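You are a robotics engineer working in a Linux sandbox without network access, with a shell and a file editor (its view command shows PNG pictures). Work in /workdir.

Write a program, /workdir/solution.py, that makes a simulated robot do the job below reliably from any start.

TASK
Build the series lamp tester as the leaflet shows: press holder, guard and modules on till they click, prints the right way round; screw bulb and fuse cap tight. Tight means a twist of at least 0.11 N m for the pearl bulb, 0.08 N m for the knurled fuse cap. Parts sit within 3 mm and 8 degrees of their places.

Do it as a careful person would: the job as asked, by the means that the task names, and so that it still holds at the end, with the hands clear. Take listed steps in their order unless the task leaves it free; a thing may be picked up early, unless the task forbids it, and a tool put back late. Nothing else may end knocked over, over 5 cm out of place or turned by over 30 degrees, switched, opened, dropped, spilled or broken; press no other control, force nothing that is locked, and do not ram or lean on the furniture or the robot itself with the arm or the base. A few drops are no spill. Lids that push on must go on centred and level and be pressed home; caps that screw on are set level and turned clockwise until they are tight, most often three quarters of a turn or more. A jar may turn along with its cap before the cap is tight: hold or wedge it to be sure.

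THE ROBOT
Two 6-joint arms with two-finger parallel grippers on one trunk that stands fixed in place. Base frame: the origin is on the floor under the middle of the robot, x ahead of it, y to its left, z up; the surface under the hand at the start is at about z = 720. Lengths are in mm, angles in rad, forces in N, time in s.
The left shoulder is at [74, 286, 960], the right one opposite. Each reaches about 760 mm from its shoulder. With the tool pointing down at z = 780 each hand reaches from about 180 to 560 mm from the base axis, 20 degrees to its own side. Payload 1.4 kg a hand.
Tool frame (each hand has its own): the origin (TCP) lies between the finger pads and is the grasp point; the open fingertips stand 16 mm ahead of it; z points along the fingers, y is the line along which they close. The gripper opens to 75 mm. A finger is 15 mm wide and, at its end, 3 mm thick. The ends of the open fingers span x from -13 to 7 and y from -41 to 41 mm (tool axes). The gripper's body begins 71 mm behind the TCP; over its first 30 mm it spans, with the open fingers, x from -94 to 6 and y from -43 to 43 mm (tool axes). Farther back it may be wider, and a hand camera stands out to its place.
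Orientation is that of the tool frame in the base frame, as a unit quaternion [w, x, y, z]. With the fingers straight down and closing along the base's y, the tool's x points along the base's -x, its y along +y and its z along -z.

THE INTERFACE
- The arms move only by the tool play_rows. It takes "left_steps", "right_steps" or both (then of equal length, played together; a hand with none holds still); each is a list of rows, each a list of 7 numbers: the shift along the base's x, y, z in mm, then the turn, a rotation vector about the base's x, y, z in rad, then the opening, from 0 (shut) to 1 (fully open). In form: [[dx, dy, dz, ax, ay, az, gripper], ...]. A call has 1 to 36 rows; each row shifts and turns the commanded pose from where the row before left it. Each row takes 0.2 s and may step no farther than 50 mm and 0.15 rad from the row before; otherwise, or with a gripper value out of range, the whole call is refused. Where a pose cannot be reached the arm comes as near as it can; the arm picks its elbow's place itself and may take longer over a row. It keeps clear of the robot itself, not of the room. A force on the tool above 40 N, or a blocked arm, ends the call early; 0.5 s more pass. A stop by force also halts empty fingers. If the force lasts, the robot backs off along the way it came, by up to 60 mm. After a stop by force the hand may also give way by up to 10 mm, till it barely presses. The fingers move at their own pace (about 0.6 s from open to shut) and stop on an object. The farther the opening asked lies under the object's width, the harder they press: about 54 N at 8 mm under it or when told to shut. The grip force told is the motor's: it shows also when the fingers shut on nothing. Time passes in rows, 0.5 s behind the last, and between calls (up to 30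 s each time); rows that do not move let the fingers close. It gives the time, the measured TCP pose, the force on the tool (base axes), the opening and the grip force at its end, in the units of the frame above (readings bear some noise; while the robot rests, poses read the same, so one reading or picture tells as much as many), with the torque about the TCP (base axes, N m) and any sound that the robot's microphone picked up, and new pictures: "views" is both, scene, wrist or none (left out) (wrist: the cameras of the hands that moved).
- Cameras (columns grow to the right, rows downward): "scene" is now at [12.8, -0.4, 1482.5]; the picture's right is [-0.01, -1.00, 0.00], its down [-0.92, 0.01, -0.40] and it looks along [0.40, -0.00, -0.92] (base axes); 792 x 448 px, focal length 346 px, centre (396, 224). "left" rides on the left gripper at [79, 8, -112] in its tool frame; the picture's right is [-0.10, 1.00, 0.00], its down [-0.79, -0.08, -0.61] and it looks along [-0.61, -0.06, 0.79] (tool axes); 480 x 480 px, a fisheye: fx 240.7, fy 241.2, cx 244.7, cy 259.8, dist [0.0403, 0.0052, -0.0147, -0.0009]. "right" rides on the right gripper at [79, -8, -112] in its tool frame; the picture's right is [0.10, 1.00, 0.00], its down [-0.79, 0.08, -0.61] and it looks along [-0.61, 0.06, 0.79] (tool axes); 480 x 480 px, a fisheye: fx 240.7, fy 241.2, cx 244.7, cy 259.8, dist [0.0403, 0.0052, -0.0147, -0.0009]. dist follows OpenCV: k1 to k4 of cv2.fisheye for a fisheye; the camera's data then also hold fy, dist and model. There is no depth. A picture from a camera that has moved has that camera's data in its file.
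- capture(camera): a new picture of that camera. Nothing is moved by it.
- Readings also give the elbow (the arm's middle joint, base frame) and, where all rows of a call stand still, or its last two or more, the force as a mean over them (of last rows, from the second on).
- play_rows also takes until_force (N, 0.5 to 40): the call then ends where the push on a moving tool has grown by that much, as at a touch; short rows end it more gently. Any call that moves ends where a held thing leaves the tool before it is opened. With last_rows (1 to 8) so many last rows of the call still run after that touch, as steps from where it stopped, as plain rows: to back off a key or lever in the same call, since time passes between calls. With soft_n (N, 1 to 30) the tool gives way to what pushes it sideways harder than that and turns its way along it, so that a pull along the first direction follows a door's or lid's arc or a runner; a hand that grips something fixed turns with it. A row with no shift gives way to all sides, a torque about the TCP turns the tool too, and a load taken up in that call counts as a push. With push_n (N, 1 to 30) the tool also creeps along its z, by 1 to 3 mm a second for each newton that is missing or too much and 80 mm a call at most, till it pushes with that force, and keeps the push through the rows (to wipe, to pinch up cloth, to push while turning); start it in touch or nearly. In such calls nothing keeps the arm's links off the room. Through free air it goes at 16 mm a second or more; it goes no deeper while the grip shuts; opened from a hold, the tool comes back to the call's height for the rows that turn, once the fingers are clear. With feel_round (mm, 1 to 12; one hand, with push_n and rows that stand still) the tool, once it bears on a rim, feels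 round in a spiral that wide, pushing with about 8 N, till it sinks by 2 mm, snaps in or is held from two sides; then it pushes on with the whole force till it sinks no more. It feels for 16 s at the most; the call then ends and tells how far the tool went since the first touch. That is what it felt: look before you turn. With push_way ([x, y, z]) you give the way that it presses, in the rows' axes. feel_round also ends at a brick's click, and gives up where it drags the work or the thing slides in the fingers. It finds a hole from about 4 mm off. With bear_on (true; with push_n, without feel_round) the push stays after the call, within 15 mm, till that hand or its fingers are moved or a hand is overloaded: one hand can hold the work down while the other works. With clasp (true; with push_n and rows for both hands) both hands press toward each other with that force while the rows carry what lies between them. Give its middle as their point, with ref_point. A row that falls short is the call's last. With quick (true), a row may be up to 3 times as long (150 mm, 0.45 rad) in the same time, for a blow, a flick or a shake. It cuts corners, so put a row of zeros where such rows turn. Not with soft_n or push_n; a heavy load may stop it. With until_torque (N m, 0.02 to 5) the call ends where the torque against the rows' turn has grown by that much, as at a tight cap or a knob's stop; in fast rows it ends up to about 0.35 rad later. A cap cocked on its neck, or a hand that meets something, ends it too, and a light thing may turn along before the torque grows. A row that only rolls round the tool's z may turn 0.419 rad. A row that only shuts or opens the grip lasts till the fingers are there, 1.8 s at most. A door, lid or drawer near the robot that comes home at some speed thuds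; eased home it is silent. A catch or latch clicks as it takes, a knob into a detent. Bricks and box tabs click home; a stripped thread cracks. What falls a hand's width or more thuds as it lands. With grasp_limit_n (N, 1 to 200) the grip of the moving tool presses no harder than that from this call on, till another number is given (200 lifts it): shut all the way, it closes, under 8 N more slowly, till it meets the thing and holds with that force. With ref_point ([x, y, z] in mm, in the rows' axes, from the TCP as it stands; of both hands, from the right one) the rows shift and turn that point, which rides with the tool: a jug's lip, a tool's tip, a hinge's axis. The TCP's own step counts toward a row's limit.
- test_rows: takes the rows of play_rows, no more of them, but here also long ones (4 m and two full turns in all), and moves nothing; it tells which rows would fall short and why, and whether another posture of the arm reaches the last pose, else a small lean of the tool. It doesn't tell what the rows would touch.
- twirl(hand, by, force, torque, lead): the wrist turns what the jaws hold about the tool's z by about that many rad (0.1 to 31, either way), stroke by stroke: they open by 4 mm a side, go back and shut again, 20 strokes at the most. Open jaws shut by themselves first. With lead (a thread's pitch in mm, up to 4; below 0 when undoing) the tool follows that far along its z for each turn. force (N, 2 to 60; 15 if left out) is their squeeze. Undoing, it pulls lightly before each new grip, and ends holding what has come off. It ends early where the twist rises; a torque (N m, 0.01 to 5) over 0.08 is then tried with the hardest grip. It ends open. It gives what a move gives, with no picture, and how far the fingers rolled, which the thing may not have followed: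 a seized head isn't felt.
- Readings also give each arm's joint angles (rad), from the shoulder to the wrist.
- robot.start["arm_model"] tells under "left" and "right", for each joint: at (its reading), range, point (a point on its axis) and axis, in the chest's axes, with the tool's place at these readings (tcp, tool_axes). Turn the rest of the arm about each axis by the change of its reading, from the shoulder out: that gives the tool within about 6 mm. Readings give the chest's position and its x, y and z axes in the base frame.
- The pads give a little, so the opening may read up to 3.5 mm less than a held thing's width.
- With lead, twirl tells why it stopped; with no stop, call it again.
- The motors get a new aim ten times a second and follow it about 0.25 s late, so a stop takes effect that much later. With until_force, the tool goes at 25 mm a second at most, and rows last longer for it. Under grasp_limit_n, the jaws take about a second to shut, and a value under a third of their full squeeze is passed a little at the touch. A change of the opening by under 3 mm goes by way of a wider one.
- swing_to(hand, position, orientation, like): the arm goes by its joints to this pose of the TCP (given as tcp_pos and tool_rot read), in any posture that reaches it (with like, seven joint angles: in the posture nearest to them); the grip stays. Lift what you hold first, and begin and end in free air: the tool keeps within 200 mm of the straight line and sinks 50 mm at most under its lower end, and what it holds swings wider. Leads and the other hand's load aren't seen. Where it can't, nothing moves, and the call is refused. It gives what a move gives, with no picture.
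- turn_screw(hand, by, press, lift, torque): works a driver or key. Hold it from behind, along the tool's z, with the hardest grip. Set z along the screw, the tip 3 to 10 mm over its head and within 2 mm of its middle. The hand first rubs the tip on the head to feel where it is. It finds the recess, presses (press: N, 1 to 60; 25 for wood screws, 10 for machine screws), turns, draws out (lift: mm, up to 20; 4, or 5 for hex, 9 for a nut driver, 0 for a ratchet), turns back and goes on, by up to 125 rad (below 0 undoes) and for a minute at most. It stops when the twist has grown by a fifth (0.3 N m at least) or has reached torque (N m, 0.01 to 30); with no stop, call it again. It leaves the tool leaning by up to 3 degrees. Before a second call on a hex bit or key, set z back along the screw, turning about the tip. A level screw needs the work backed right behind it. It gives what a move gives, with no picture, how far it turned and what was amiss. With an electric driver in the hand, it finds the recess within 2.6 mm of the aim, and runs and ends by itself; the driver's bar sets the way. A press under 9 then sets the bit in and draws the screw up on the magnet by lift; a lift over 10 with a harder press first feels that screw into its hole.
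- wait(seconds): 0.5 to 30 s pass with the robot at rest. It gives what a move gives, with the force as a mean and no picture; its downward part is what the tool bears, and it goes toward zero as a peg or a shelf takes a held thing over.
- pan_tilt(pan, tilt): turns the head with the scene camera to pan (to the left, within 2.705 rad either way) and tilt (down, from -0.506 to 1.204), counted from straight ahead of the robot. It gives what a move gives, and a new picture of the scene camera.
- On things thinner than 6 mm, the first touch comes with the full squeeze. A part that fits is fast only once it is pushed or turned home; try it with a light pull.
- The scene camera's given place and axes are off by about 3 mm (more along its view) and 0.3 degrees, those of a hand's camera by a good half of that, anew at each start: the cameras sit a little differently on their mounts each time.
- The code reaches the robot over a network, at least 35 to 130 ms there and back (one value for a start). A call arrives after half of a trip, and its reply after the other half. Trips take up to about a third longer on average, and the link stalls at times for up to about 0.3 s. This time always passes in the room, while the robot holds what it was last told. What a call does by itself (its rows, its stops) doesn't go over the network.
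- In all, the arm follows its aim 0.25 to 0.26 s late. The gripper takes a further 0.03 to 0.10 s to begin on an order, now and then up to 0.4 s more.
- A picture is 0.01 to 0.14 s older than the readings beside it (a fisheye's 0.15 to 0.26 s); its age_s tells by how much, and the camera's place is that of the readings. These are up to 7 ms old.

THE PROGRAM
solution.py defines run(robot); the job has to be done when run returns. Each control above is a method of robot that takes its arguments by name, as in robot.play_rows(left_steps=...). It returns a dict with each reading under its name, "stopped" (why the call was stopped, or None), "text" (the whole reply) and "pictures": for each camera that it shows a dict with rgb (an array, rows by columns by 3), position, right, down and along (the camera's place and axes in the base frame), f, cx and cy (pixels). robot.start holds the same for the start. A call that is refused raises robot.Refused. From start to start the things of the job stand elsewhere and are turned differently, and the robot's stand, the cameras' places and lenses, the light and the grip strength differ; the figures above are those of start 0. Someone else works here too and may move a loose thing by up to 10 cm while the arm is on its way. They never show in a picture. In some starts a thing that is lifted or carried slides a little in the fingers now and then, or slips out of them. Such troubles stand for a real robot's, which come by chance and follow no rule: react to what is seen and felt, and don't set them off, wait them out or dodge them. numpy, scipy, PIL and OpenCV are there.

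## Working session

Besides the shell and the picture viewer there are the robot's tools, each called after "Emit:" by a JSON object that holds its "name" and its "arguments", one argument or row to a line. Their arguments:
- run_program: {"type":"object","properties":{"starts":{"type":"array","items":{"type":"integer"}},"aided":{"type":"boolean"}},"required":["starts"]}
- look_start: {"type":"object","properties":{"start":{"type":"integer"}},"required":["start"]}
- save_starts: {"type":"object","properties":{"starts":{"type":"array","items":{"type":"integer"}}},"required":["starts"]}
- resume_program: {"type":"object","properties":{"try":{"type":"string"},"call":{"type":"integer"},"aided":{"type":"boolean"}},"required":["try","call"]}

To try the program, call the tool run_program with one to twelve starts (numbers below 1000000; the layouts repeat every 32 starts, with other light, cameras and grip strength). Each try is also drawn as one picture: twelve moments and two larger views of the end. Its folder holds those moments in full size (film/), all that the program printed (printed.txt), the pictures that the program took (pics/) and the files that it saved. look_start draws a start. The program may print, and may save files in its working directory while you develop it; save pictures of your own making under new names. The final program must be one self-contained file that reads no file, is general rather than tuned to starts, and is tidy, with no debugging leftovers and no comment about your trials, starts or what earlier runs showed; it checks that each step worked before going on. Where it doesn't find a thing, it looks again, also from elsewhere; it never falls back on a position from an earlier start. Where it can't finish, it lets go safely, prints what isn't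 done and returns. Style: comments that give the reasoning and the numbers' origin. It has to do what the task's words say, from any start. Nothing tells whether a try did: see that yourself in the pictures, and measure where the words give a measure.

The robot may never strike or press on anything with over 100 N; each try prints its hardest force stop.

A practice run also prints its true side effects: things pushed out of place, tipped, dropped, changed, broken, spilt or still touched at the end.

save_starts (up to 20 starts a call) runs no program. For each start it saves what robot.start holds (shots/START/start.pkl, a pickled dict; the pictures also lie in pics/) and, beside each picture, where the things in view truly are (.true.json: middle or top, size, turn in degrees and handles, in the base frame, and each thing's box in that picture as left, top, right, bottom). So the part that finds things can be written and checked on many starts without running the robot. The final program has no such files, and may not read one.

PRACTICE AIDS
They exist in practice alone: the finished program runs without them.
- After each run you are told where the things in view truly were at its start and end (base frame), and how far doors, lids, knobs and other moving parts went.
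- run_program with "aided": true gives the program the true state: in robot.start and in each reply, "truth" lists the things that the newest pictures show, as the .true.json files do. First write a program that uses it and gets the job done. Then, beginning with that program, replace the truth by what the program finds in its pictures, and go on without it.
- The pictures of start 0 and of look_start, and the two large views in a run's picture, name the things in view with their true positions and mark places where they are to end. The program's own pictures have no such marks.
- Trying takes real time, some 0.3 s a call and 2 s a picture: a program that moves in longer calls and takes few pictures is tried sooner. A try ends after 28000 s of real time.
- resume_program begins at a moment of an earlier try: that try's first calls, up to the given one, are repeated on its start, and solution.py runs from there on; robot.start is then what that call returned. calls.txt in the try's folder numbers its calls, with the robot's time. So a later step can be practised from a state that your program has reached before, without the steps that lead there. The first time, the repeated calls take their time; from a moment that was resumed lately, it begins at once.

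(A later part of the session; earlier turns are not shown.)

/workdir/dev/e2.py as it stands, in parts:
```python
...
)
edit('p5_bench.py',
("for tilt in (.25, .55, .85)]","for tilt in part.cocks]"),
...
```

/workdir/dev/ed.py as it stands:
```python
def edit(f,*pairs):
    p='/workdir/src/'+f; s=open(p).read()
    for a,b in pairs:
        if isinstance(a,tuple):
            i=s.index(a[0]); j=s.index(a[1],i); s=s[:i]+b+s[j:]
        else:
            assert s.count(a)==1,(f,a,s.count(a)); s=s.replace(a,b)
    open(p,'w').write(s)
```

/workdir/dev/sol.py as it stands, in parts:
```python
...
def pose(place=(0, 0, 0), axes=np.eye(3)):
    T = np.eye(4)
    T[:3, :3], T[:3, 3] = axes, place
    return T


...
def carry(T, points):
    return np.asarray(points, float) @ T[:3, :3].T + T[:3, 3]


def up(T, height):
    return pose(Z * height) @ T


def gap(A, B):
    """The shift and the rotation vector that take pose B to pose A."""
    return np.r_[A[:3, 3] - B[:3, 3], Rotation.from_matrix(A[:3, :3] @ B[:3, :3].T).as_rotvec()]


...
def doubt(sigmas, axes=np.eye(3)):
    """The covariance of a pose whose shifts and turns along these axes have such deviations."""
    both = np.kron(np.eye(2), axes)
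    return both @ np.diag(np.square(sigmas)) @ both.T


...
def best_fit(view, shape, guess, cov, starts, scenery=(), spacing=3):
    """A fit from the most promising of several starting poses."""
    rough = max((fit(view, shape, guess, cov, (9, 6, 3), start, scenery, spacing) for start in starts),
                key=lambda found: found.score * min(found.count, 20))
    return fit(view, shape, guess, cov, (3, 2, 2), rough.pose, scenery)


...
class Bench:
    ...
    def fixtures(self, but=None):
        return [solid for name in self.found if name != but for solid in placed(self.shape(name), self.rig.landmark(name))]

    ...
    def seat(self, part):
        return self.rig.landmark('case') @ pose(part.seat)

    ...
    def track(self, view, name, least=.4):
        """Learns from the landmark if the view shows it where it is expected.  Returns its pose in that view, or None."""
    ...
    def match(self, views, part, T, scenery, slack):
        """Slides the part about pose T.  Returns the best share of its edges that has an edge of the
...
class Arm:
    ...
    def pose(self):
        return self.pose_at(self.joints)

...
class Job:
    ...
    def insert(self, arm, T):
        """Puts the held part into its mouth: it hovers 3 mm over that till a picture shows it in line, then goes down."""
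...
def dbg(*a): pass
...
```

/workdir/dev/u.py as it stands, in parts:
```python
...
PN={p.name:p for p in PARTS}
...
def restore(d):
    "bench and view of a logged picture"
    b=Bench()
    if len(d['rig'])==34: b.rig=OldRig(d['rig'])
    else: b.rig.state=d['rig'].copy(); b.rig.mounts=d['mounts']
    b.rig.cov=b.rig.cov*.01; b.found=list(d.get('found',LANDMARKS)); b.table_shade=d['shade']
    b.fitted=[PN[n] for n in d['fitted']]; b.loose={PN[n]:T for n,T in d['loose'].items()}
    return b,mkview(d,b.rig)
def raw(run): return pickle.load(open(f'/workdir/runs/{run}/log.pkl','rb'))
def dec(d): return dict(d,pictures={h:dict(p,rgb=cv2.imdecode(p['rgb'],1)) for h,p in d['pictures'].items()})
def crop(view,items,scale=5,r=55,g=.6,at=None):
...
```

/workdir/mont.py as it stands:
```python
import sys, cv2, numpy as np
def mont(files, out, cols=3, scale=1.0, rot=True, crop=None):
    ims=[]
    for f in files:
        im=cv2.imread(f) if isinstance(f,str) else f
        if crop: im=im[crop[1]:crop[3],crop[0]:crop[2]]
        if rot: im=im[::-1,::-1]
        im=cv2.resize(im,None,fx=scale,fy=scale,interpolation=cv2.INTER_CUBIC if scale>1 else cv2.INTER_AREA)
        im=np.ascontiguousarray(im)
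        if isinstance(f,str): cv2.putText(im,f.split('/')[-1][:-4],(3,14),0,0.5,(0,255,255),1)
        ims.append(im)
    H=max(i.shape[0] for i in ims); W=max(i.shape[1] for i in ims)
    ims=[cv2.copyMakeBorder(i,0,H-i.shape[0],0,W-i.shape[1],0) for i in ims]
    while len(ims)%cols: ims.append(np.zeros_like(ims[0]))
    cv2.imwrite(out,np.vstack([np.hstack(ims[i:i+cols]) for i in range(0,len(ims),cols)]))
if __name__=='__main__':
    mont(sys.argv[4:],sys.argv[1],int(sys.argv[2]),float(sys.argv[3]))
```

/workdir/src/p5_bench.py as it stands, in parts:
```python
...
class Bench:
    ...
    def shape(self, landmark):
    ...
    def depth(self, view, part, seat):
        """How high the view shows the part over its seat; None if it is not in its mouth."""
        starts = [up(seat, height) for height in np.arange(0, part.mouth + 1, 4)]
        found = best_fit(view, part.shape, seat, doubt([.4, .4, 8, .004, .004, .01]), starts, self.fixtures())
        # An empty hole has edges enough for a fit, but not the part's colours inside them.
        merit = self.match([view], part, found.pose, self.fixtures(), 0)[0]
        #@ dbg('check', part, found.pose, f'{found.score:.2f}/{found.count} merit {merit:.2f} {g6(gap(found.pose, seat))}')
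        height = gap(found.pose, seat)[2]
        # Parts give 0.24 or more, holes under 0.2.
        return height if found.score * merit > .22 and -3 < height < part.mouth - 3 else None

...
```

View /workdir/runs/026_start280/film.png

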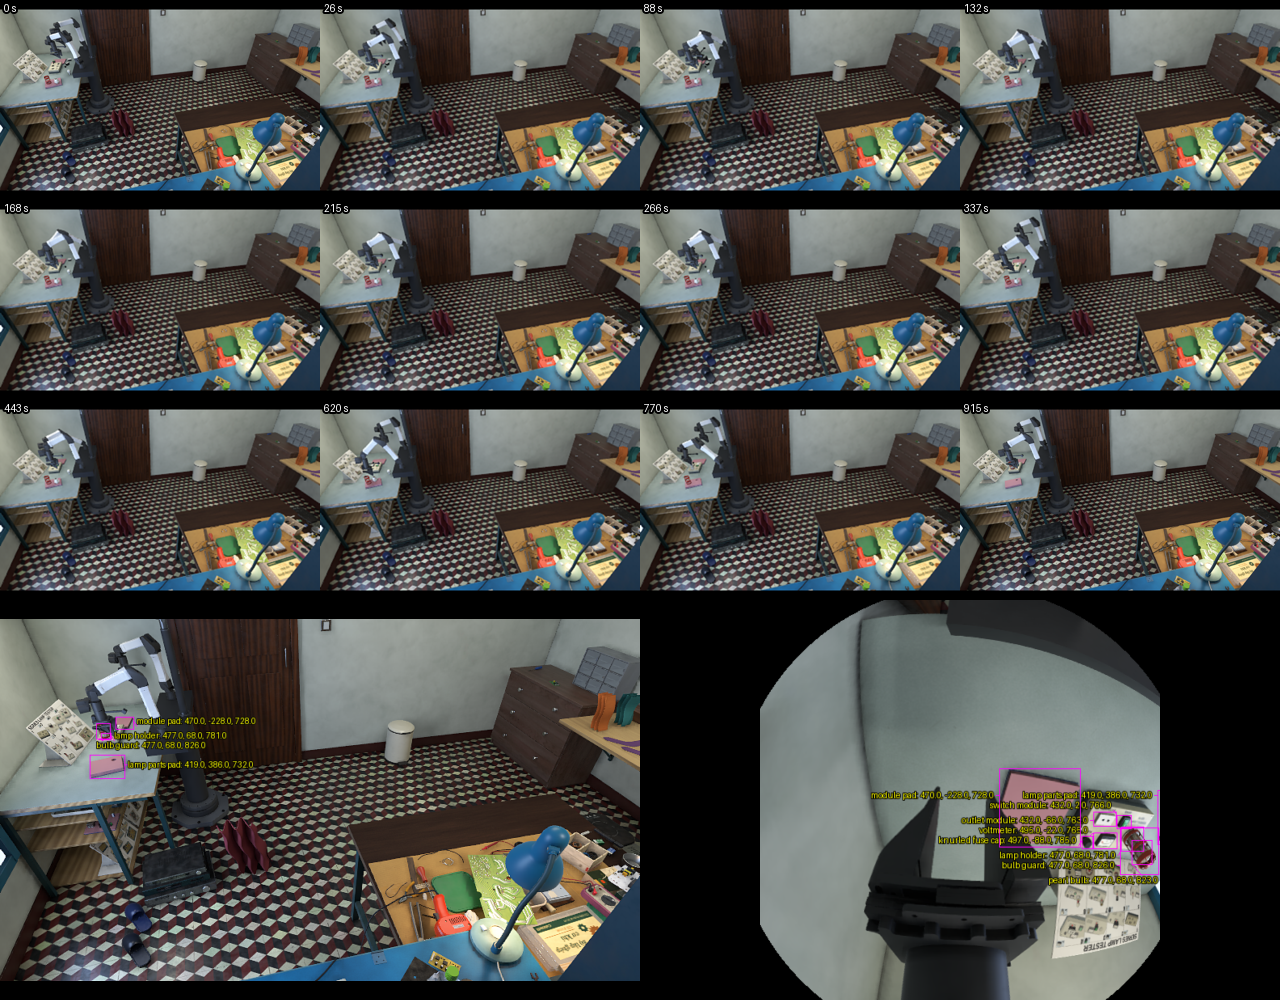

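```bash
cd /workdir; sed -n '/outlet/,$p' runs/026_start280/dbg.txt | sed -n 1,60p | cut -c1-200; cat dev/u.py; grep -h "check" runs/02[56]_start*/dbg.txt | awk '{print $4,$5,$6,$7,$8}' | sed 's/\[.*//' | grep fuse | sort | head -70
```

```text
23 t40 survey outlet 0.52 | err [0.1 0.9 0.8] yaw 0 tilt 0/0
23 t40 survey switch 0.41 | err [0.6 0.2 0.4] yaw -1 tilt 0/0
23 t40 survey fuse cap 0.44 | err [-0.2  0.3  0.2] yaw -53 tilt 0/0
23 t40 survey fuse 0.19 | err [0.3 0.2 0.1] yaw 2 tilt 0/0
25 t78 close voltmeter 0.52 | err [ 0.5 -0.3 -0.2] yaw 0 tilt 0/0
25 t78 print voltmeter 0.98 | err [ 0.5 -0.1 -0.4] yaw 0 tilt 1/0
27 t89 close voltmeter 0.69 | err [ 0.9 -1.9  2.2] yaw -0 tilt 1/0
27 t89 print voltmeter 1.20 | err [ 0.8 -2.   2.5] yaw -0 tilt 1/0
30 t95 at voltmeter 0.92/210 moved [-0.3  1.  -1. ] [-0.7  0.4  0. ] arm off [-0.3 -2.4 -0.6] [ 0.4 -0.2 -0.1] | err [ 0.4 -0.9  1.5] yaw -0 tilt 1/0
32 t100 width  right 35.0 tilt 25 
33 t101 to  True [494. -22. 748.] [0. 0. 1.] 
35 t109 in hand  0.97/145 [-1.  -0.1  0.1] [ 0.2 -0.1  0. ] 
35 t109 offset voltmeter [-1.1  1.  46.6] [ 1.6 -3.8  0.2] | true [-3.  1. 44.] yaw 0 tilt 3
40 t120 in hand  0.99/143 [0.  0.1 0.2] [ 0.1 -0.   0.1] 
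40 t120 offset voltmeter [-0.3 -1.5 22.4] [-0.1  0.  -0.3] | true [-1. -2. 21.] yaw 0 tilt 1
45 t133 in hand  0.99/142 [0.  0.2 0.2] [ 0.3 -0.   0. ] 
45 t133 offset voltmeter [ 1.5  0.4 27.5] [ 0.4 -0.2  0.2] | true [ 1.  0. 26.] yaw 0 tilt 0
50 t146 in hand  0.99/142 [-0.   0.2  0.1] [ 0.3 -0.  -0. ] 
50 t146 offset voltmeter [ 0.9 -0.1 27.1] [ 0.2  0.1 -0.1] | true [ 0.  0. 25.] yaw 0 tilt 1
55 t159 in hand  0.99/154 [-0.   0.4  0.1] [0.7 0.  0.1] 
55 t159 offset voltmeter [-0.2  1.4 25. ] [ 0.8 -0.1  0.1] | true [-1.  1. 23.] yaw 0 tilt 1
60 t172 in hand  0.99/154 [-0.   0.2  0.1] [0.4 0.  0. ] 
60 t172 offset voltmeter [-0.2 -0.  26. ] [ 0.6 -0.1  0.1] | true [-1. -1. 24.] yaw 0 tilt 1
61 t174 went  [-0.2  0.7 12.5] [0.5 0.2 0.1] 
61 t174 went  [-0.2  0.7 12.5] [0.5 0.2 0.1] 
61 t174 went  [-0.2  0.7 12.5] [0.5 0.2 0.1] 
   [62 go_in] None ['heard: snap']
62 t175 went  [-0.5  2.1  1.5] [ 0.5  0.2 -0. ] 
66 t180 check voltmeter 1.00/100 merit 0.57 [-0.1  0.1  3.3] [ 0.  -0.  -0.3] | true [0. 0. 0.] yaw -1 tilt 0
68 t186 check voltmeter 0.99/114 merit 0.72 [ 0.1 -0.1  0.6] [ 0.  -0.1 -0.4] | true [0. 0. 0.] yaw -1 tilt 0
the voltmeter is fitted
70 t191 close switch 0.43 | err [ 0.1 -0.5  1.3] yaw 0 tilt 0/0
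70 t191 print switch 0.60 | err [-0.  -0.6  1.6] yaw -0 tilt 1/0
73 t196 at switch 0.93/161 moved [ 0.6  2.  -0.6] [-0.1 -0.7  0. ] arm off [-0.1  1.2  3.6] [0.  0.8 0.3] | err [0.6 1.4 1.1] yaw -0 tilt 1/0
76 t203 width  right 24.9 tilt 7 
77 t204 to  True [432.   2. 748.] [0. 0. 1.] 
79 t208 in hand  0.71/129 [0.9 0.4 0.4] [-1.5 -0.6  0.3] 
79 t208 offset switch [ 2.1  2.4 47.3] [-0.8 -0.9  0.3] | true [ 2.  2. 47.] yaw -1 tilt 2
83 t216 in hand  0.84/103 [ 0.1 -0.2  0. ] [-0.4 -0.2 -0.2] 
83 t216 offset switch [-0.9 -1.1 22.8] [-0.6 -0.2 -0.5] | true [-1. -1. 22.] yaw -1 tilt 2
84 t218 went  [ 0.9 -1.1 15.3] [ 0.1 -0.4 -0. ] 
84 t218 went  [ 0.9 -1.1 15.3] [ 0.1 -0.4 -0. ] 
84 t218 went  [ 0.9 -1.1 15.3] [ 0.1 -0.4 -0. ] 
85 t219 went  [ 0.5 -0.2  8.6] [ 0.1 -0.4  0.1] 
86 t221 push  8 False 795.8 
   [87 press_home] None ['heard: snap']
87 t223 push  14 True 788.0 
91 t228 check switch 1.00/68 merit 0.71 [0.1 0.  0.9] [-0.   0.  -0.1] | true [0. 0. 0.] yaw 0 tilt 1
the switch is fitted
93 t233 close outlet 0.55 | err [ 0.1 -0.9  1. ] yaw 1 tilt 0/0
96 t238 at outlet 0.92/186 moved [-0.1 -0.9 -0.5] [-0.5 -0.1 -0.2] arm off [0.6 0.  1. ] [0.5 0.2 0.3] | err [-0.1 -1.7  0.4] yaw 0 tilt 1/0
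97 t239 width  right 28.0 tilt 0 
98 t240 to  True [432. -66. 748.] [0. 0. 1.] 
100 t246 in hand  0.84/113 [-0.2  0.3  0.1] [-0.2  0.1 -0. ] 
100 t246 offset outlet [-0.1  1.4 46. ] [-0.   0.7 -0.3] | true [ 0.  1. 45.] yaw -180 tilt 1
104 t254 in hand  0.81/131 [-0.1  0.2  0.2] [0.4 0.2 0. ] 
104 t254 offset outlet [-1.5 -0.5 24.7] [0.4 0.3 0.3] | true [-1. -1. 24.] yaw -180 tilt 1
105 t255 went  [-0.   0.6 14.4] [-0.   0.  -0.1] 
105 t255 went  [-0.   0.6 14.4] [-0.   0.  -0.1] 
105 t255 went  [-0.   0.6 14.4] [-0.   0.  -0.1] 
import sys,pickle,glob,time; sys.path.insert(0,'/workdir')
from mont import mont
from sol import *
np.set_printoptions(linewidth=200,suppress=True,precision=2)
def load(run):
    log=pickle.load(open(f'/workdir/runs/{run}/log.pkl','rb'))
    for d in log:
        for c,p in d['pictures'].items(): p['rgb']=cv2.imdecode(p['rgb'],1)
    return log
def qread(d,h):
    w,x,y,z=d[h+'_tool_rot']; return inverse(h,pose(d[h+'_tcp_pos'],Rotation.from_quat([x,y,z,w]).as_matrix()))
def mkview(d,rig,h=None):
    h=h or d['hand']; return View(d['pictures'][h],h,qread(d,h),max(14,d[h+'_grip_width']),rig)
TN={'voltmeter':'voltmeter','switch':'switch module','outlet':'outlet module','fuse':'beige fuse','fuse cap':'knurled fuse cap','lamp holder':'lamp holder','bulb':'pearl bulb','guard':'bulb guard','case':'tester case','left pad':'lamp parts pad','right pad':'module pad','leaflet':'lamp tester leaflet'}
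PN={p.name:p for p in PARTS}
def truths(log):
    T={}
    for d in log:
        for t in d.get('truth') or []: T.setdefault(t['name'],t)
    return {k:T[n] for k,n in TN.items() if n in T}
def tpose(n,t):
    R=rot(Z*np.radians(t['yaw']+90)); c=t['centre'][:2]
    if n=='case': return pose(c+[770],R)
    if 'pad' in n: return pose(c+[t['foot_top_z'][1]],R)
    if n=='leaflet': return pose(c+[720],R)@pose([-96,0,0])
    return pose(c+[t['foot_top_z'][0]],R)
def fmt(g): return f"{g[:3].round(1)} {np.degrees(g[3:]).round(1)}"
def draw(view,items,scale=2,box=None,g=.7):
    im=cv2.resize((255*(view.lens['rgb'][...,::-1]/255.)**g).astype(np.uint8),None,fx=scale,fy=scale,interpolation=cv2.INTER_CUBIC)
    for shape,T in items:
        p=view.edges(shape,T)[1]
        for q,m in zip(p,view.sees(p)):
            if np.all(abs(q)<2000): cv2.circle(im,tuple(int(a) for a in np.round(((q+.5)*scale-.5)*16)),10,(0,255,255) if m else (255,0,0),-1,cv2.LINE_AA,4)
    if box:
        c=np.round((p.min(0)+p.max(0))/2*scale).astype(int); r=int(box*scale)
        im=cv2.copyMakeBorder(im,r,r,r,r,0)[max(0,c[1]):max(0,c[1])+2*r,max(0,c[0]):max(0,c[0])+2*r]
    return im
SURVEYS=sorted(p.split('/')[-1] for p in glob.glob('/workdir/runs/014_*'))+['013_start%d'%k for k in (7,8,10,11,13,24)]
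def survey(run):
    log=load(run); rig=Rig()
    L=[d for d in log if d['tag']=='survey' and d['hand'] in d['pictures']]
    if run<'014': keep=L
    else: keep=[d for d,e in zip(L,L[1:]+[None]) if e is None or e['hand']!=d['hand'] or np.linalg.norm(np.subtract(e[e['hand']+'_tcp_pos'],d[d['hand']+'_tcp_pos']))>30]
    return rig,[mkview(d,rig) for d in keep],truths(log)

class OldRig(Rig):
    def __init__(s,old):
        super().__init__(); s.old=old; s.state[28:]=old[18:]; s.mounts={h:mount(h)@pose(old[9*i+6:9*i+9]) for i,h in enumerate(SIDE)}
        for i in (0,1): s.state[14*i:14*i+14]=np.r_[old[9*i:9*i+6],np.zeros(8)]
def restore(d):
    "bench and view of a logged picture"
    b=Bench()
    if len(d['rig'])==34: b.rig=OldRig(d['rig'])
    else: b.rig.state=d['rig'].copy(); b.rig.mounts=d['mounts']
    b.rig.cov=b.rig.cov*.01; b.found=list(d.get('found',LANDMARKS)); b.table_shade=d['shade']
    b.fitted=[PN[n] for n in d['fitted']]; b.loose={PN[n]:T for n,T in d['loose'].items()}
    return b,mkview(d,b.rig)
def raw(run): return pickle.load(open(f'/workdir/runs/{run}/log.pkl','rb'))
def dec(d): return dict(d,pictures={h:dict(p,rgb=cv2.imdecode(p['rgb'],1)) for h,p in d['pictures'].items()})
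def crop(view,items,scale=5,r=55,g=.6,at=None):
    c=view.project(carry(items[0][1],Z*16) if at is None else at); M=np.array([[scale,0,(r-c[0])*scale],[0,scale,(r-c[1])*scale]])
    im=cv2.warpAffine((255*(view.lens['rgb'][...,::-1]/255.)**g).astype(np.uint8),M,(2*r*scale,2*r*scale),flags=cv2.INTER_CUBIC)
    for shape,T in items:
        p=view.edges(shape,T)[1]
        for q,m in zip(p,view.sees(p)):
            if np.all(abs(q)<2000): cv2.circle(im,tuple(int(a) for a in np.round((M@[*q,1])*16)),14,(0,255,255) if m else (255,0,0),-1,cv2.LINE_AA,4)
    return im
fuse 0.41/50 merit 0.47 
fuse 0.42/50 merit 0.65 
fuse 0.46/50 merit 0.55 
fuse 0.48/50 merit 0.66 
fuse 0.54/50 merit 0.55 
fuse 0.64/50 merit 0.62 
fuse 0.78/50 merit 0.65 
fuse 0.81/50 merit 0.57 
fuse 0.84/50 merit 0.56 
fuse 0.87/50 merit 0.57 
fuse 0.88/50 merit 0.58 
fuse 0.90/50 merit 0.57 
fuse 0.92/50 merit 0.53 
fuse 0.92/50 merit 0.58 
fuse 0.92/50 merit 0.64 
fuse 0.93/50 merit 0.57 
fuse 1.00/50 merit 0.60 
fuse cap 0.25/24 merit 0.22
fuse cap 0.29/28 merit 0.27
fuse cap 0.47/34 merit 0.38
fuse cap 0.71/35 merit 0.63
fuse cap 0.72/32 merit 0.72
fuse cap 0.74/34 merit 0.69
fuse cap 0.74/35 merit 0.71
fuse cap 0.74/35 merit 0.74
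fuse cap 0.75/32 merit 0.66
fuse cap 0.75/32 merit 0.70
fuse cap 0.76/33 merit 0.64
fuse cap 0.76/33 merit 0.71
fuse cap 0.76/34 merit 0.69
fuse cap 0.77/31 merit 0.70
fuse cap 0.77/31 merit 0.72
fuse cap 0.77/31 merit 0.72
fuse cap 0.77/35 merit 0.71
fuse cap 0.78/32 merit 0.68
fuse cap 0.78/32 merit 0.69
fuse cap 0.80/30 merit 0.71
fuse cap 0.81/27 merit 0.62
fuse cap 0.81/27 merit 0.67
fuse cap 0.81/31 merit 0.67
fuse cap 0.81/31 merit 0.69
fuse cap 0.81/31 merit 0.74
fuse cap 0.82/28 merit 0.69
fuse cap 0.82/33 merit 0.68
fuse cap 0.85/26 merit 0.69
fuse cap 0.85/26 merit 0.70
fuse cap 0.85/26 merit 0.73
fuse cap 0.85/33 merit 0.74
fuse cap 0.88/33 merit 0.73
fuse cap 0.88/34 merit 0.70
fuse cap 0.94/31 merit 0.74
fuse cap 0.94/32 merit 0.70
fuse cap 0.94/32 merit 0.70
fuse cap 0.94/32 merit 0.71
fuse cap 0.94/32 merit 0.72
fuse cap 0.94/32 merit 0.72
fuse cap 0.94/32 merit 0.74
fuse cap 0.94/32 merit 0.76
fuse cap 0.96/24 merit 0.71
fuse cap 0.97/29 merit 0.73
fuse cap 0.97/31 merit 0.74
fuse cap 1.00/23 merit 0.74
fuse cap 1.00/24 merit 0.73
fuse cap 1.00/26 merit 0.71
fuse cap 1.00/30 merit 0.75
```

```bash
cd /workdir; grep -n "fuse" runs/026_start280/dbg.txt | sed -n 3,30p | cut -c1-200; grep -n -B8 -A3 "by its mouth" runs/026_start274/dbg.txt | cut -c1-200
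cat > dev/z1.py <<'E'
from u import *
run=sys.argv[1]; log=raw(run); ims=[]
for a in sys.argv[2:]:
    i,n=a.split(':'); d=dec(log[int(i)]); b,v=restore(d); P=PN[n.replace('_',' ')]
    ims.append(crop(v,[],scale=6,r=50,at=carry(b.seat(P),Z*25))[::-1,::-1])
cv2.imwrite('/workdir/dev/z1.png',np.hstack(ims))
E
cd dev; export OPENBLAS_NUM_THREADS=1; timeout 100 python3 z1.py 026_start280 143:fuse 143:outlet
```

```text
72:116 t273 close fuse 0.38 | err [ 0.8 -0.5  0.1] yaw 2 tilt 0/0
73:119 t278 at fuse 1.00/50 moved [-1.  -0.  -0.1] [ 0. -0. -0.] arm off [ 1.6 -0.9  1.1] [ 0.2 -0.2  0. ] | err [-0.2 -0.5 -0. ] yaw 2 tilt 0/0
77:123 t287 offset fuse [-2.2 -6.1 46.3] [-0.7  0.1 -0.1] | true [-2. -4. 46.] yaw -137 tilt 1
79:130 t302 offset fuse [-1.7  0.3 25.8] [-0.4  0.4  0.2] | true [-2.  2. 25.] yaw -136 tilt 1
81:135 t316 offset fuse [ 1.2  0.4 28.7] [ 0.1 -0.3 -0.1] | true [ 1.  2. 29.] yaw -136 tilt 0
83:137 t320 offset fuse [-0.1 -0.5 26.1] [ 0.  -0.1 -0.2] | true [-1.  1. 26.] yaw -137 tilt 0
88:143 t328 check fuse 0.41/50 merit 0.47 [-0.9 -0.3  0.6] [ 0.  -0.1  0.1] | true [0. 1. 0.] yaw -136 tilt 0
89:143 t328 close fuse 0.04 by its mouth | err [-100.4  -40.5  -38.2] yaw 136 tilt 0/0
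90:the fuse is not in its mouth; looking again
94:163 t369 survey fuse cap 0.50 | err [-0.1  0.   0.1] yaw -53 tilt 0/0
95:163 t369 survey fuse 0.01 | err [  68.4 -210.8  -33.8] yaw -151 tilt 90/0
96:165 t393 check fuse 0.54/50 merit 0.55 [-0.8 -0.3 -0.2] [ 0.  -0.1  0.1] | true [0. 1. 0.] yaw -136 tilt 0
97:the fuse is fitted
98:167 t399 close fuse cap 0.57 | err [-0.2  0.5 -0. ] yaw -52 tilt 0/0
99:170 t403 at fuse cap 0.93/60 moved [ 0.3  0.2 -0.2] [-0.1 -0.  -0. ] arm off [-1.3  1.  -1.5] [-0.1 -0.1  0.1] | err [ 0.1  0.7 -0.3] yaw -52 tilt 0/0
103:174 t410 offset fuse cap [ 0.5 -2.4 38.9] [-0.7  0.2  0.1] | true [ 1. -2. 38.] yaw -7 tilt 1
105:180 t424 offset fuse cap [-1.1 -1.  18.5] [-0.2  0.1 -0. ] | true [-1. -1. 18.] yaw -7 tilt 0
111:187 t435 check fuse cap 0.81/27 merit 0.67 [-0.1 -0.1  4. ] [ 0. -0. -0.] | true [0. 0. 5.] yaw -6 tilt 0
112:189 t444 check fuse cap 0.81/31 merit 0.67 [0.1 0.  4.5] [-0.  0. -0.] | true [0. 0. 5.] yaw -6 tilt 0
114:192 t454 stroke fuse cap True 1.84 of 1.83 h 4.5 w 20.8 29.0 [0.12, -0.07, 0.01] | true [0. 0. 4.] yaw -107 tilt 0
116:196 t468 stroke fuse cap True 1.84 of 1.83 h 4.1 w 20.9 29.7 [0.09, -0.1, 0.04] | true [0. 0. 4.] yaw 148 tilt 0
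118:200 t483 stroke fuse cap True 1.82 of 1.83 h 3.6 w 20.7 30.3 [-0.06, 0.01, 0.06] | true [0. 0. 3.] yaw 45 tilt 0
120:204 t498 stroke fuse cap True 1.83 of 1.83 h 3.1 w 21.0 29.7 [0.14, -0.09, 0.02] | true [0. 0. 3.] yaw -59 tilt 0
122:208 t512 stroke fuse cap True 1.84 of 1.83 h 2.7 w 20.9 24.0 [0.04, -0.05, 0.05] | true [0. 0. 2.] yaw -164 tilt 0
124:212 t527 stroke fuse cap True 1.83 of 1.83 h 2.2 w 21.0 29.6 [-0.1, 0.01, 0.05] | true [0. 0. 2.] yaw 94 tilt 0
126:216 t542 stroke fuse cap True 1.84 of 1.83 h 1.7 w 20.9 29.4 [-0.14, 0.02, 0.08] | true [0. 0. 2.] yaw -14 tilt 0
128:220 t557 stroke fuse cap True 1.84 of 1.83 h 1.3 w 21.0 30.0 [0.04, -0.1, 0.03] | true [0. 0. 1.] yaw -118 tilt 0
130:224 t572 stroke fuse cap True 1.83 of 1.83 h 0.8 w 21.1 23.9 [0.02, -0.06, 0.01] | true [0. 0. 1.] yaw 136 tilt 0
92-139 t297 went  [1.  0.9 6.7] [ 0.3 -0.4  0.1] 
93-139 t297 went  [1.  0.9 6.7] [ 0.3 -0.4  0.1] 
94-140 t298 went  [0.8 1.  6.4] [ 0.2 -0.4  0.2] 
95-141 t301 went  [0.8 1.1 6.4] [ 0.1 -0.4  0.3] 
96-142 t304 went  [0.9 1.1 6.5] [ 0.2 -0.4  0.2] 
97-143 t307 went  [0.7 0.6 6.5] [ 0.4 -0.6  0.1] 
98-147 t313 check fuse cap 0.77/35 merit 0.71 [-0.2  0.8  8.7] [-0. -0.  0.] | true [4. 3. 1.] yaw -19 tilt 17
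99-149 t318 check fuse cap 0.47/34 merit 0.38 [-0.3  0.1 -1.9] [-0. -0.  0.] | true [4. 3. 1.] yaw -19 tilt 17
100:149 t318 close fuse cap 0.29 by its mouth | err [-3.  -4.5  6. ] yaw 15 tilt 22/17
101-151 t325 width  right 21.1 tilt 30 
102-152 t332 stroke fuse cap True 1.82 of 1.83 h 4.8 w 20.9 24.3 [0.02, -0.02, 0.07] | true [0. 0. 4.] yaw -112 tilt 0
103-155 t340 width  right 21.2 tilt 30 
```

View /workdir/dev/z1.png

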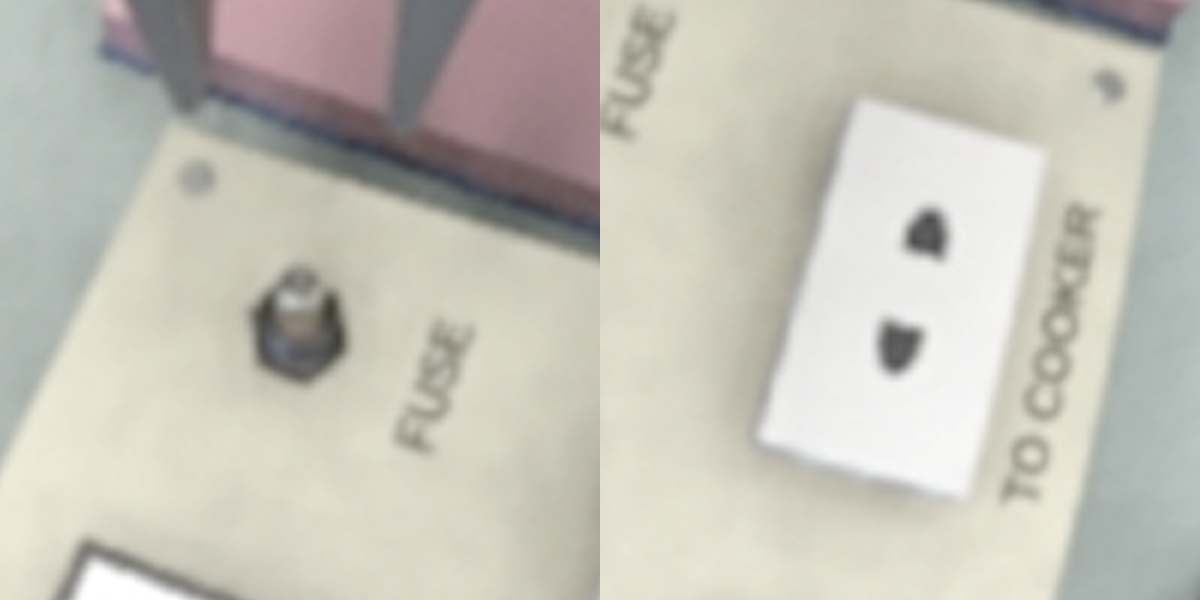

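```bash
cd /workdir/dev; cat > z2.py <<'E'
from u import *
import re
P=PN['fuse']
for run in sorted(p.split('/')[-1] for p in glob.glob('/workdir/runs/02[056]_start*')):
    log=raw(run); out={0:[],1:[]}
    lines=open(f'/workdir/runs/{run}/dbg.txt').read().split('\n')
    idx=[(int(l.split()[0]),l) for l in lines if re.match(r'\d+ t\d+ (check|offset) ',l)]
    seen=False
    for i,l in idx:
        if 'check fuse ' in l and 'cap' not in l: seen=True; kind=1
        elif 'check outlet' in l or 'check voltmeter' in l: kind=0
        else: continue
        d=log[i]
        if not d['pictures']: continue
        b,v=restore(dec(d)); seat=b.seat(P)
        b.fitted=[p for p in b.fitted if p is not P]
        case=b.track(v,'case',.15)
        if case is None: continue
        seat=case@pose(P.seat)
        starts=[up(seat,h) for h in np.arange(0,P.mouth+1,4)]
        f=best_fit(v,P.shape,seat,doubt([.4,.4,8,.004,.004,.01]),starts,b.fixtures())
        m=b.match([v],P,f.pose,b.fixtures(),0)[0]
        out[kind].append(f'{f.score:.2f}*{m:.2f}={f.score*m:.2f} h{gap(f.pose,seat)[2]:.0f}')
    print(run,'IN',out[1],'EMPTY',out[0],flush=True)
E
export OPENBLAS_NUM_THREADS=1; timeout 550 python3 z2.py
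```

```text
020_start105 IN ['0.84*0.34=0.29 h1'] EMPTY ['0.28*0.11=0.03 h3', '0.31*0.20=0.06 h4', '0.22*0.07=0.01 h5', '0.29*0.07=0.02 h3']
020_start107 IN ['0.92*0.47=0.43 h1'] EMPTY ['0.28*0.09=0.03 h3', '0.29*0.21=0.06 h3']
020_start109 IN ['0.60*0.61=0.36 h1'] EMPTY ['0.22*0.00=0.00 h-16', '0.50*0.12=0.06 h6']
020_start110 IN ['0.59*0.65=0.38 h1'] EMPTY ['0.28*0.09=0.03 h7', '0.36*0.09=0.03 h6']
020_start111 IN ['0.82*0.38=0.31 h1'] EMPTY ['0.39*0.18=0.07 h4', '0.34*0.62=0.21 h-11']
020_start115 IN ['0.81*0.47=0.38 h1'] EMPTY ['0.31*0.10=0.03 h6', '0.32*0.12=0.04 h11']
020_start123 IN ['0.65*0.65=0.43 h1'] EMPTY ['0.15*0.00=0.00 h-18', '0.37*0.11=0.04 h5']
020_start96 IN ['0.78*0.45=0.35 h1'] EMPTY ['0.32*0.17=0.06 h5', '0.37*0.14=0.05 h5']
025_start257 IN ['0.88*0.58=0.51 h-1'] EMPTY ['0.28*0.07=0.02 h9', '0.38*0.17=0.06 h5']
025_start258 IN ['0.95*0.58=0.55 h-1'] EMPTY ['0.37*0.19=0.07 h5', '0.25*0.12=0.03 h5']
025_start259 IN ['0.46*0.55=0.26 h1'] EMPTY ['0.27*0.12=0.03 h4', '0.27*0.11=0.03 h5', '0.26*0.13=0.03 h12', '0.19*0.10=0.02 h13']
025_start260 IN ['0.47*0.66=0.31 h1'] EMPTY ['0.44*0.10=0.05 h7', '0.35*0.14=0.05 h8']
025_start261 IN ['0.92*0.64=0.59 h0'] EMPTY ['0.31*0.00=0.00 h-15', '0.53*0.17=0.09 h4']
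025_start262 IN ['0.88*0.55=0.48 h1'] EMPTY ['0.25*0.18=0.05 h6', '0.26*0.17=0.04 h2']
025_start263 IN ['0.91*0.48=0.44 h1'] EMPTY ['0.68*0.10=0.06 h1', '0.28*0.09=0.03 h2']
025_start272 IN ['0.81*0.57=0.46 h1'] EMPTY ['0.27*0.16=0.04 h3', '0.35*0.10=0.03 h1']
026_start273 IN ['0.64*0.62=0.39 h-1'] EMPTY ['0.29*0.10=0.03 h6', '0.28*0.10=0.03 h6']
026_start274 IN ['0.90*0.52=0.47 h1'] EMPTY ['0.27*0.22=0.06 h5', '0.24*0.19=0.04 h6']
026_start276 IN ['0.83*0.56=0.47 h1'] EMPTY ['0.51*0.13=0.07 h1', '0.26*0.09=0.02 h6']
026_start277 IN ['0.90*0.52=0.47 h0'] EMPTY ['0.37*0.11=0.04 h3', '0.28*0.13=0.04 h7']
026_start278 IN ['1.00*0.59=0.59 h-0'] EMPTY ['0.18*0.09=0.02 h4', '0.19*0.11=0.02 h2']
026_start279 IN ['0.42*0.65=0.27 h1'] EMPTY ['0.31*0.07=0.02 h6', '0.39*0.09=0.04 h6']
026_start280 IN ['0.41*0.47=0.19 h1', '0.53*0.56=0.29 h-0'] EMPTY ['0.23*0.00=0.00 h-22', '0.19*0.08=0.02 h8', '0.18*0.09=0.02 h13']
026_start281 IN ['0.78*0.65=0.51 h-1'] EMPTY ['1.00*0.54=0.54 h8', '0.25*0.00=0.00 h-19']
```

```bash
cd /workdir; python3 - <<'E'
import sys; sys.path.insert(0,'/workdir/dev')
from ed import edit
edit('p5_bench.py',("""        # Parts give 0.24 or more, holes under 0.2.
        return height if found.score * merit > .22 and -3 < height < part.mouth - 3 else None""",
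"""        # Parts give 0.24 or more and holes under 0.2; the pale fuse gives 0.19 and its empty tube under 0.1.
        least = .14 if part.shape[0].colour == 'beige' else .22
        return height if found.score * merit > least and -3 < height < part.mouth - 3 else None"""))
E
./go.sh ""
```

```text
(no output)
```

Emit:
{"name": "run_program", "arguments": {
  "starts": [282,283,284,285,286,287,265,267],
  "aided": true
}}

```text
start 282: the program ran to its end; ended at 865 s after 340 calls; force stops 0; side effects: none; picture: runs/027_start282/film.png
truly, at the start (base frame, mm): beige fuse middle [392.0, -151.0, 739.0], turned -99.0 degrees; voltmeter middle [485.0, -252.0, 753.0], turned -99.0 degrees; switch module middle [493.0, -172.0, 754.0], turned -99.0 degrees; outlet module middle [391.0, -242.0, 751.0], turned -99.0 degrees; knurled fuse cap middle [580.0, -25.0, 731.0], turned 159.0 degrees; lamp holder middle [424.0, 429.0, 773.0], turned -60.0 degrees; pearl bulb middle [612.0, 85.0, 757.0], turned -68.0 degrees; bulb guard middle [522.0, 439.0, 794.0], turned -60.0 degrees; module pad middle [441.0, -209.0, 728.0], turned -99.0 degrees; tester case middle [465.0, 50.0, 750.0], turned -90.0 degrees; lamp parts pad middle [483.0, 417.0, 732.0], turned -60.0 degrees
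truly, at the end (base frame, mm): voltmeter middle [495.0, 28.0, 765.0], turned -90.0 degrees; switch module middle [432.0, 52.0, 766.0], turned -90.0 degrees; outlet module middle [432.0, -16.0, 764.0], turned -90.0 degrees; knurled fuse cap middle [498.0, -38.0, 785.0], turned 163.0 degrees; lamp holder middle [477.0, 118.0, 781.0], turned 0.0 degrees; pearl bulb middle [477.0, 118.0, 823.0], turned 118.0 degrees; bulb guard middle [477.0, 118.0, 826.0], turned -60.0 degrees; lamp parts pad middle [483.0, 417.0, 732.0], turned -60.0 degrees; module pad middle [441.0, -209.0, 728.0], turned -99.0 degrees; tester case middle [465.0, 50.0, 750.0], turned -90.0 degrees
fitted 8

start 283: the program ran to its end; ended at 874 s after 336 calls; force stops 0; side effects: none; picture: runs/027_start283/film.png
truly, at the start (base frame, mm): beige fuse middle [464.0, -280.0, 739.0], turned -96.0 degrees; voltmeter middle [367.0, -241.0, 737.0], turned 5.0 degrees; switch module middle [566.0, -296.0, 754.0], turned -96.0 degrees; outlet module middle [467.0, -371.0, 751.0], turned -96.0 degrees; knurled fuse cap middle [664.0, -136.0, 731.0], turned 113.0 degrees; lamp holder middle [411.0, 315.0, 773.0], turned -106.0 degrees; pearl bulb middle [645.0, -11.0, 757.0], turned 63.0 degrees; bulb guard middle [486.0, 251.0, 794.0], turned -106.0 degrees; lamp parts pad middle [443.0, 264.0, 732.0], turned -106.0 degrees; module pad middle [516.0, -336.0, 728.0], turned -96.0 degrees
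truly, at the end (base frame, mm): voltmeter middle [545.0, -123.0, 765.0], turned -90.0 degrees; switch module middle [482.0, -98.0, 766.0], turned -90.0 degrees; outlet module middle [482.0, -166.0, 764.0], turned -90.0 degrees; knurled fuse cap middle [548.0, -189.0, 785.0], turned 69.0 degrees; lamp holder middle [527.0, -32.0, 781.0], turned -76.0 degrees; pearl bulb middle [527.0, -32.0, 823.0], turned -114.0 degrees; bulb guard middle [527.0, -32.0, 826.0], turned -70.0 degrees; lamp parts pad middle [443.0, 264.0, 732.0], turned -106.0 degrees; module pad middle [516.0, -336.0, 728.0], turned -96.0 degrees; tester case middle [515.0, -100.0, 750.0], turned -90.0 degrees
fitted 8

start 284: the program ran to its end; ended at 769 s after 309 calls; force stops 0; side effects: none; picture: runs/027_start284/film.png
truly, at the start (base frame, mm): voltmeter middle [570.0, -285.0, 753.0], turned -90.0 degrees; switch module middle [565.0, -205.0, 754.0], turned -90.0 degrees; outlet module middle [475.0, -290.0, 751.0], turned -90.0 degrees; knurled fuse cap middle [401.0, -145.0, 731.0], turned 35.0 degrees; lamp holder middle [458.0, 396.0, 773.0], turned -94.0 degrees; pearl bulb middle [483.0, 157.0, 757.0], turned 172.0 degrees; bulb guard middle [545.0, 349.0, 794.0], turned -94.0 degrees; module pad middle [520.0, -250.0, 728.0], turned -90.0 degrees; tester case middle [515.0, 0.0, 750.0], turned -90.0 degrees; lamp parts pad middle [500.0, 353.0, 732.0], turned -94.0 degrees
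truly, at the end (base frame, mm): voltmeter middle [545.0, -22.0, 765.0], turned -90.0 degrees; switch module middle [482.0, 2.0, 766.0], turned -90.0 degrees; outlet module middle [482.0, -66.0, 764.0], turned 90.0 degrees; knurled fuse cap middle [548.0, -88.0, 785.0], turned 119.0 degrees; lamp holder middle [527.0, 68.0, 781.0], turned -93.0 degrees; pearl bulb middle [527.0, 68.0, 823.0], turned 24.0 degrees; bulb guard middle [527.0, 68.0, 826.0], turned 144.0 degrees; lamp parts pad middle [500.0, 353.0, 732.0], turned -94.0 degrees; module pad middle [520.0, -250.0, 728.0], turned -90.0 degrees
fitted 8

start 285: the program ran to its end; ended at 839 s after 332 calls; force stops 0; side effects: none; picture: runs/027_start285/film.png
truly, at the start (base frame, mm): beige fuse middle [453.0, -249.0, 739.0], turned -86.0 degrees; voltmeter middle [566.0, -327.0, 753.0], turned -86.0 degrees; switch module middle [556.0, -248.0, 754.0], turned -86.0 degrees; outlet module middle [471.0, -338.0, 751.0], turned -86.0 degrees; knurled fuse cap middle [621.0, -47.0, 731.0], turned 134.0 degrees; lamp holder middle [385.0, 389.0, 773.0], turned -97.0 degrees; pearl bulb middle [629.0, 103.0, 757.0], turned 79.0 degrees; bulb guard middle [470.0, 339.0, 794.0], turned -97.0 degrees; lamp parts pad middle [425.0, 344.0, 732.0], turned -97.0 degrees; module pad middle [514.0, -296.0, 728.0], turned -86.0 degrees; tester case middle [515.0, -50.0, 750.0], turned -90.0 degrees
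truly, at the end (base frame, mm): voltmeter middle [545.0, -72.0, 765.0], turned -90.0 degrees; switch module middle [482.0, -48.0, 766.0], turned -90.0 degrees; outlet module middle [482.0, -116.0, 764.0], turned 90.0 degrees; knurled fuse cap middle [548.0, -138.0, 785.0], turned 145.0 degrees; lamp holder middle [527.0, 18.0, 781.0], turned -81.0 degrees; pearl bulb middle [527.0, 18.0, 823.0], turned -99.0 degrees; bulb guard middle [527.0, 18.0, 826.0], turned 144.0 degrees; lamp parts pad middle [425.0, 344.0, 732.0], turned -97.0 degrees; module pad middle [514.0, -296.0, 728.0], turned -86.0 degrees
fitted 8

start 286: the program ran to its end; ended at 815 s after 328 calls; force stops 0; side effects: none; picture: runs/027_start286/film.png
truly, at the start (base frame, mm): beige fuse middle [418.0, -234.0, 739.0], turned -92.0 degrees; voltmeter middle [610.0, -44.0, 737.0], turned -174.0 degrees; switch module middle [521.0, -243.0, 754.0], turned -92.0 degrees; outlet module middle [429.0, -325.0, 751.0], turned -92.0 degrees; knurled fuse cap middle [349.0, -208.0, 731.0], turned 21.0 degrees; lamp holder middle [469.0, 399.0, 773.0], turned -123.0 degrees; pearl bulb middle [500.0, 121.0, 757.0], turned -31.0 degrees; bulb guard middle [522.0, 316.0, 794.0], turned -123.0 degrees; module pad middle [475.0, -286.0, 728.0], turned -92.0 degrees; lamp parts pad middle [485.0, 341.0, 732.0], turned -123.0 degrees; tester case middle [465.0, -50.0, 750.0], turned -90.0 degrees
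truly, at the end (base frame, mm): voltmeter middle [495.0, -72.0, 765.0], turned -90.0 degrees; switch module middle [432.0, -48.0, 766.0], turned -90.0 degrees; outlet module middle [432.0, -116.0, 763.0], turned -90.0 degrees; knurled fuse cap middle [498.0, -138.0, 785.0], turned 71.0 degrees; lamp holder middle [477.0, 18.0, 781.0], turned -93.0 degrees; pearl bulb middle [477.0, 18.0, 823.0], turned 151.0 degrees; bulb guard middle [477.0, 18.0, 826.0], turned 131.0 degrees; lamp parts pad middle [485.0, 341.0, 732.0], turned -123.0 degrees; module pad middle [475.0, -286.0, 728.0], turned -92.0 degrees; tester case middle [465.0, -50.0, 750.0], turned -90.0 degrees
fitted 8

start 287: the program ran to its end; ended at 770 s after 295 calls; force stops 0; side effects: none; picture: runs/027_start287/film.png
truly, at the start (base frame, mm): voltmeter middle [517.0, -258.0, 753.0], turned -105.0 degrees; switch module middle [533.0, -179.0, 754.0], turned -105.0 degrees; outlet module middle [424.0, -238.0, 751.0], turned -105.0 degrees; knurled fuse cap middle [357.0, -40.0, 731.0], turned 7.0 degrees; lamp holder middle [350.0, 446.0, 773.0], turned -81.0 degrees; pearl bulb middle [563.0, 248.0, 757.0], turned -165.0 degrees; bulb guard middle [445.0, 421.0, 794.0], turned -81.0 degrees; lamp parts pad middle [400.0, 414.0, 732.0], turned -81.0 degrees; module pad middle [478.0, -211.0, 728.0], turned -105.0 degrees
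truly, at the end (base frame, mm): voltmeter middle [495.0, 28.0, 765.0], turned -90.0 degrees; switch module middle [432.0, 52.0, 766.0], turned -90.0 degrees; outlet module middle [432.0, -16.0, 764.0], turned -90.0 degrees; knurled fuse cap middle [498.0, -38.0, 785.0], turned -148.0 degrees; lamp holder middle [477.0, 118.0, 781.0], turned -80.0 degrees; pearl bulb middle [477.0, 118.0, 823.0], turned 169.0 degrees; bulb guard middle [477.0, 118.0, 826.0], turned -96.0 degrees; lamp parts pad middle [400.0, 414.0, 732.0], turned -81.0 degrees; module pad middle [478.0, -211.0, 728.0], turned -105.0 degrees; tester case middle [465.0, 50.0, 750.0], turned -90.0 degrees
fitted 8

start 265: the program ran to its end; ended at 877 s after 348 calls; force stops 0; side effects: none; picture: runs/027_start265/film.png
truly, at the start (base frame, mm): voltmeter middle [659.0, -484.0, 753.0], turned -100.0 degrees; switch module middle [669.0, -404.0, 754.0], turned -100.0 degrees; outlet module middle [565.0, -472.0, 751.0], turned -100.0 degrees; knurled fuse cap middle [465.0, -342.0, 731.0], turned -28.0 degrees; lamp holder middle [464.0, 194.0, 773.0], turned -78.0 degrees; pearl bulb middle [382.0, -142.0, 757.0], turned 79.0 degrees; bulb guard middle [561.0, 174.0, 794.0], turned -78.0 degrees; lamp parts pad middle [517.0, 165.0, 732.0], turned -78.0 degrees; module pad middle [616.0, -440.0, 728.0], turned -100.0 degrees; tester case middle [615.0, -200.0, 750.0], turned -90.0 degrees
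truly, at the end (base frame, mm): beige fuse middle [648.0, -288.0, 774.0], turned -55.0 degrees; voltmeter middle [645.0, -222.0, 765.0], turned -90.0 degrees; switch module middle [582.0, -198.0, 766.0], turned -90.0 degrees; outlet module middle [582.0, -266.0, 764.0], turned -90.0 degrees; knurled fuse cap middle [648.0, -288.0, 785.0], turned 36.0 degrees; lamp holder middle [627.0, -132.0, 781.0], turned -79.0 degrees; pearl bulb middle [627.0, -132.0, 823.0], turned -174.0 degrees; bulb guard middle [627.0, -132.0, 826.0], turned -77.0 degrees; module pad middle [616.0, -440.0, 728.0], turned -100.0 degrees; lamp parts pad middle [517.0, 165.0, 732.0], turned -78.0 degrees; tester case middle [615.0, -200.0, 750.0], turned -90.0 degrees
fitted 8

start 267: the program ran to its end; ended at 1041 s after 403 calls; force stops 0; side effects: none; picture: runs/027_start267/film.png
truly, at the start (base frame, mm): voltmeter middle [414.0, -238.0, 737.0], turned 18.0 degrees; switch module middle [600.0, -184.0, 754.0], turned -90.0 degrees; outlet module middle [510.0, -270.0, 751.0], turned -90.0 degrees; knurled fuse cap middle [458.0, 55.0, 731.0], turned -134.0 degrees; lamp holder middle [531.0, 386.0, 773.0], turned -91.0 degrees; pearl bulb middle [424.0, 352.0, 757.0], turned -167.0 degrees; bulb guard middle [621.0, 345.0, 794.0], turned -91.0 degrees; tester case middle [565.0, 0.0, 750.0], turned -90.0 degrees; module pad middle [555.0, -230.0, 728.0], turned -90.0 degrees; lamp parts pad middle [576.0, 345.0, 732.0], turned -91.0 degrees
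truly, at the end (base frame, mm): voltmeter middle [595.0, -22.0, 765.0], turned -90.0 degrees; switch module middle [532.0, 2.0, 766.0], turned -90.0 degrees; outlet module middle [532.0, -66.0, 764.0], turned -90.0 degrees; knurled fuse cap middle [598.0, -88.0, 785.0], turned -129.0 degrees; lamp holder middle [577.0, 68.0, 781.0], turned -76.0 degrees; pearl bulb middle [577.0, 68.0, 823.0], turned 44.0 degrees; bulb guard middle [577.0, 68.0, 826.0], turned -179.0 degrees; lamp parts pad middle [576.0, 345.0, 732.0], turned -91.0 degrees; module pad middle [555.0, -230.0, 728.0], turned -90.0 degrees
fitted 8
```

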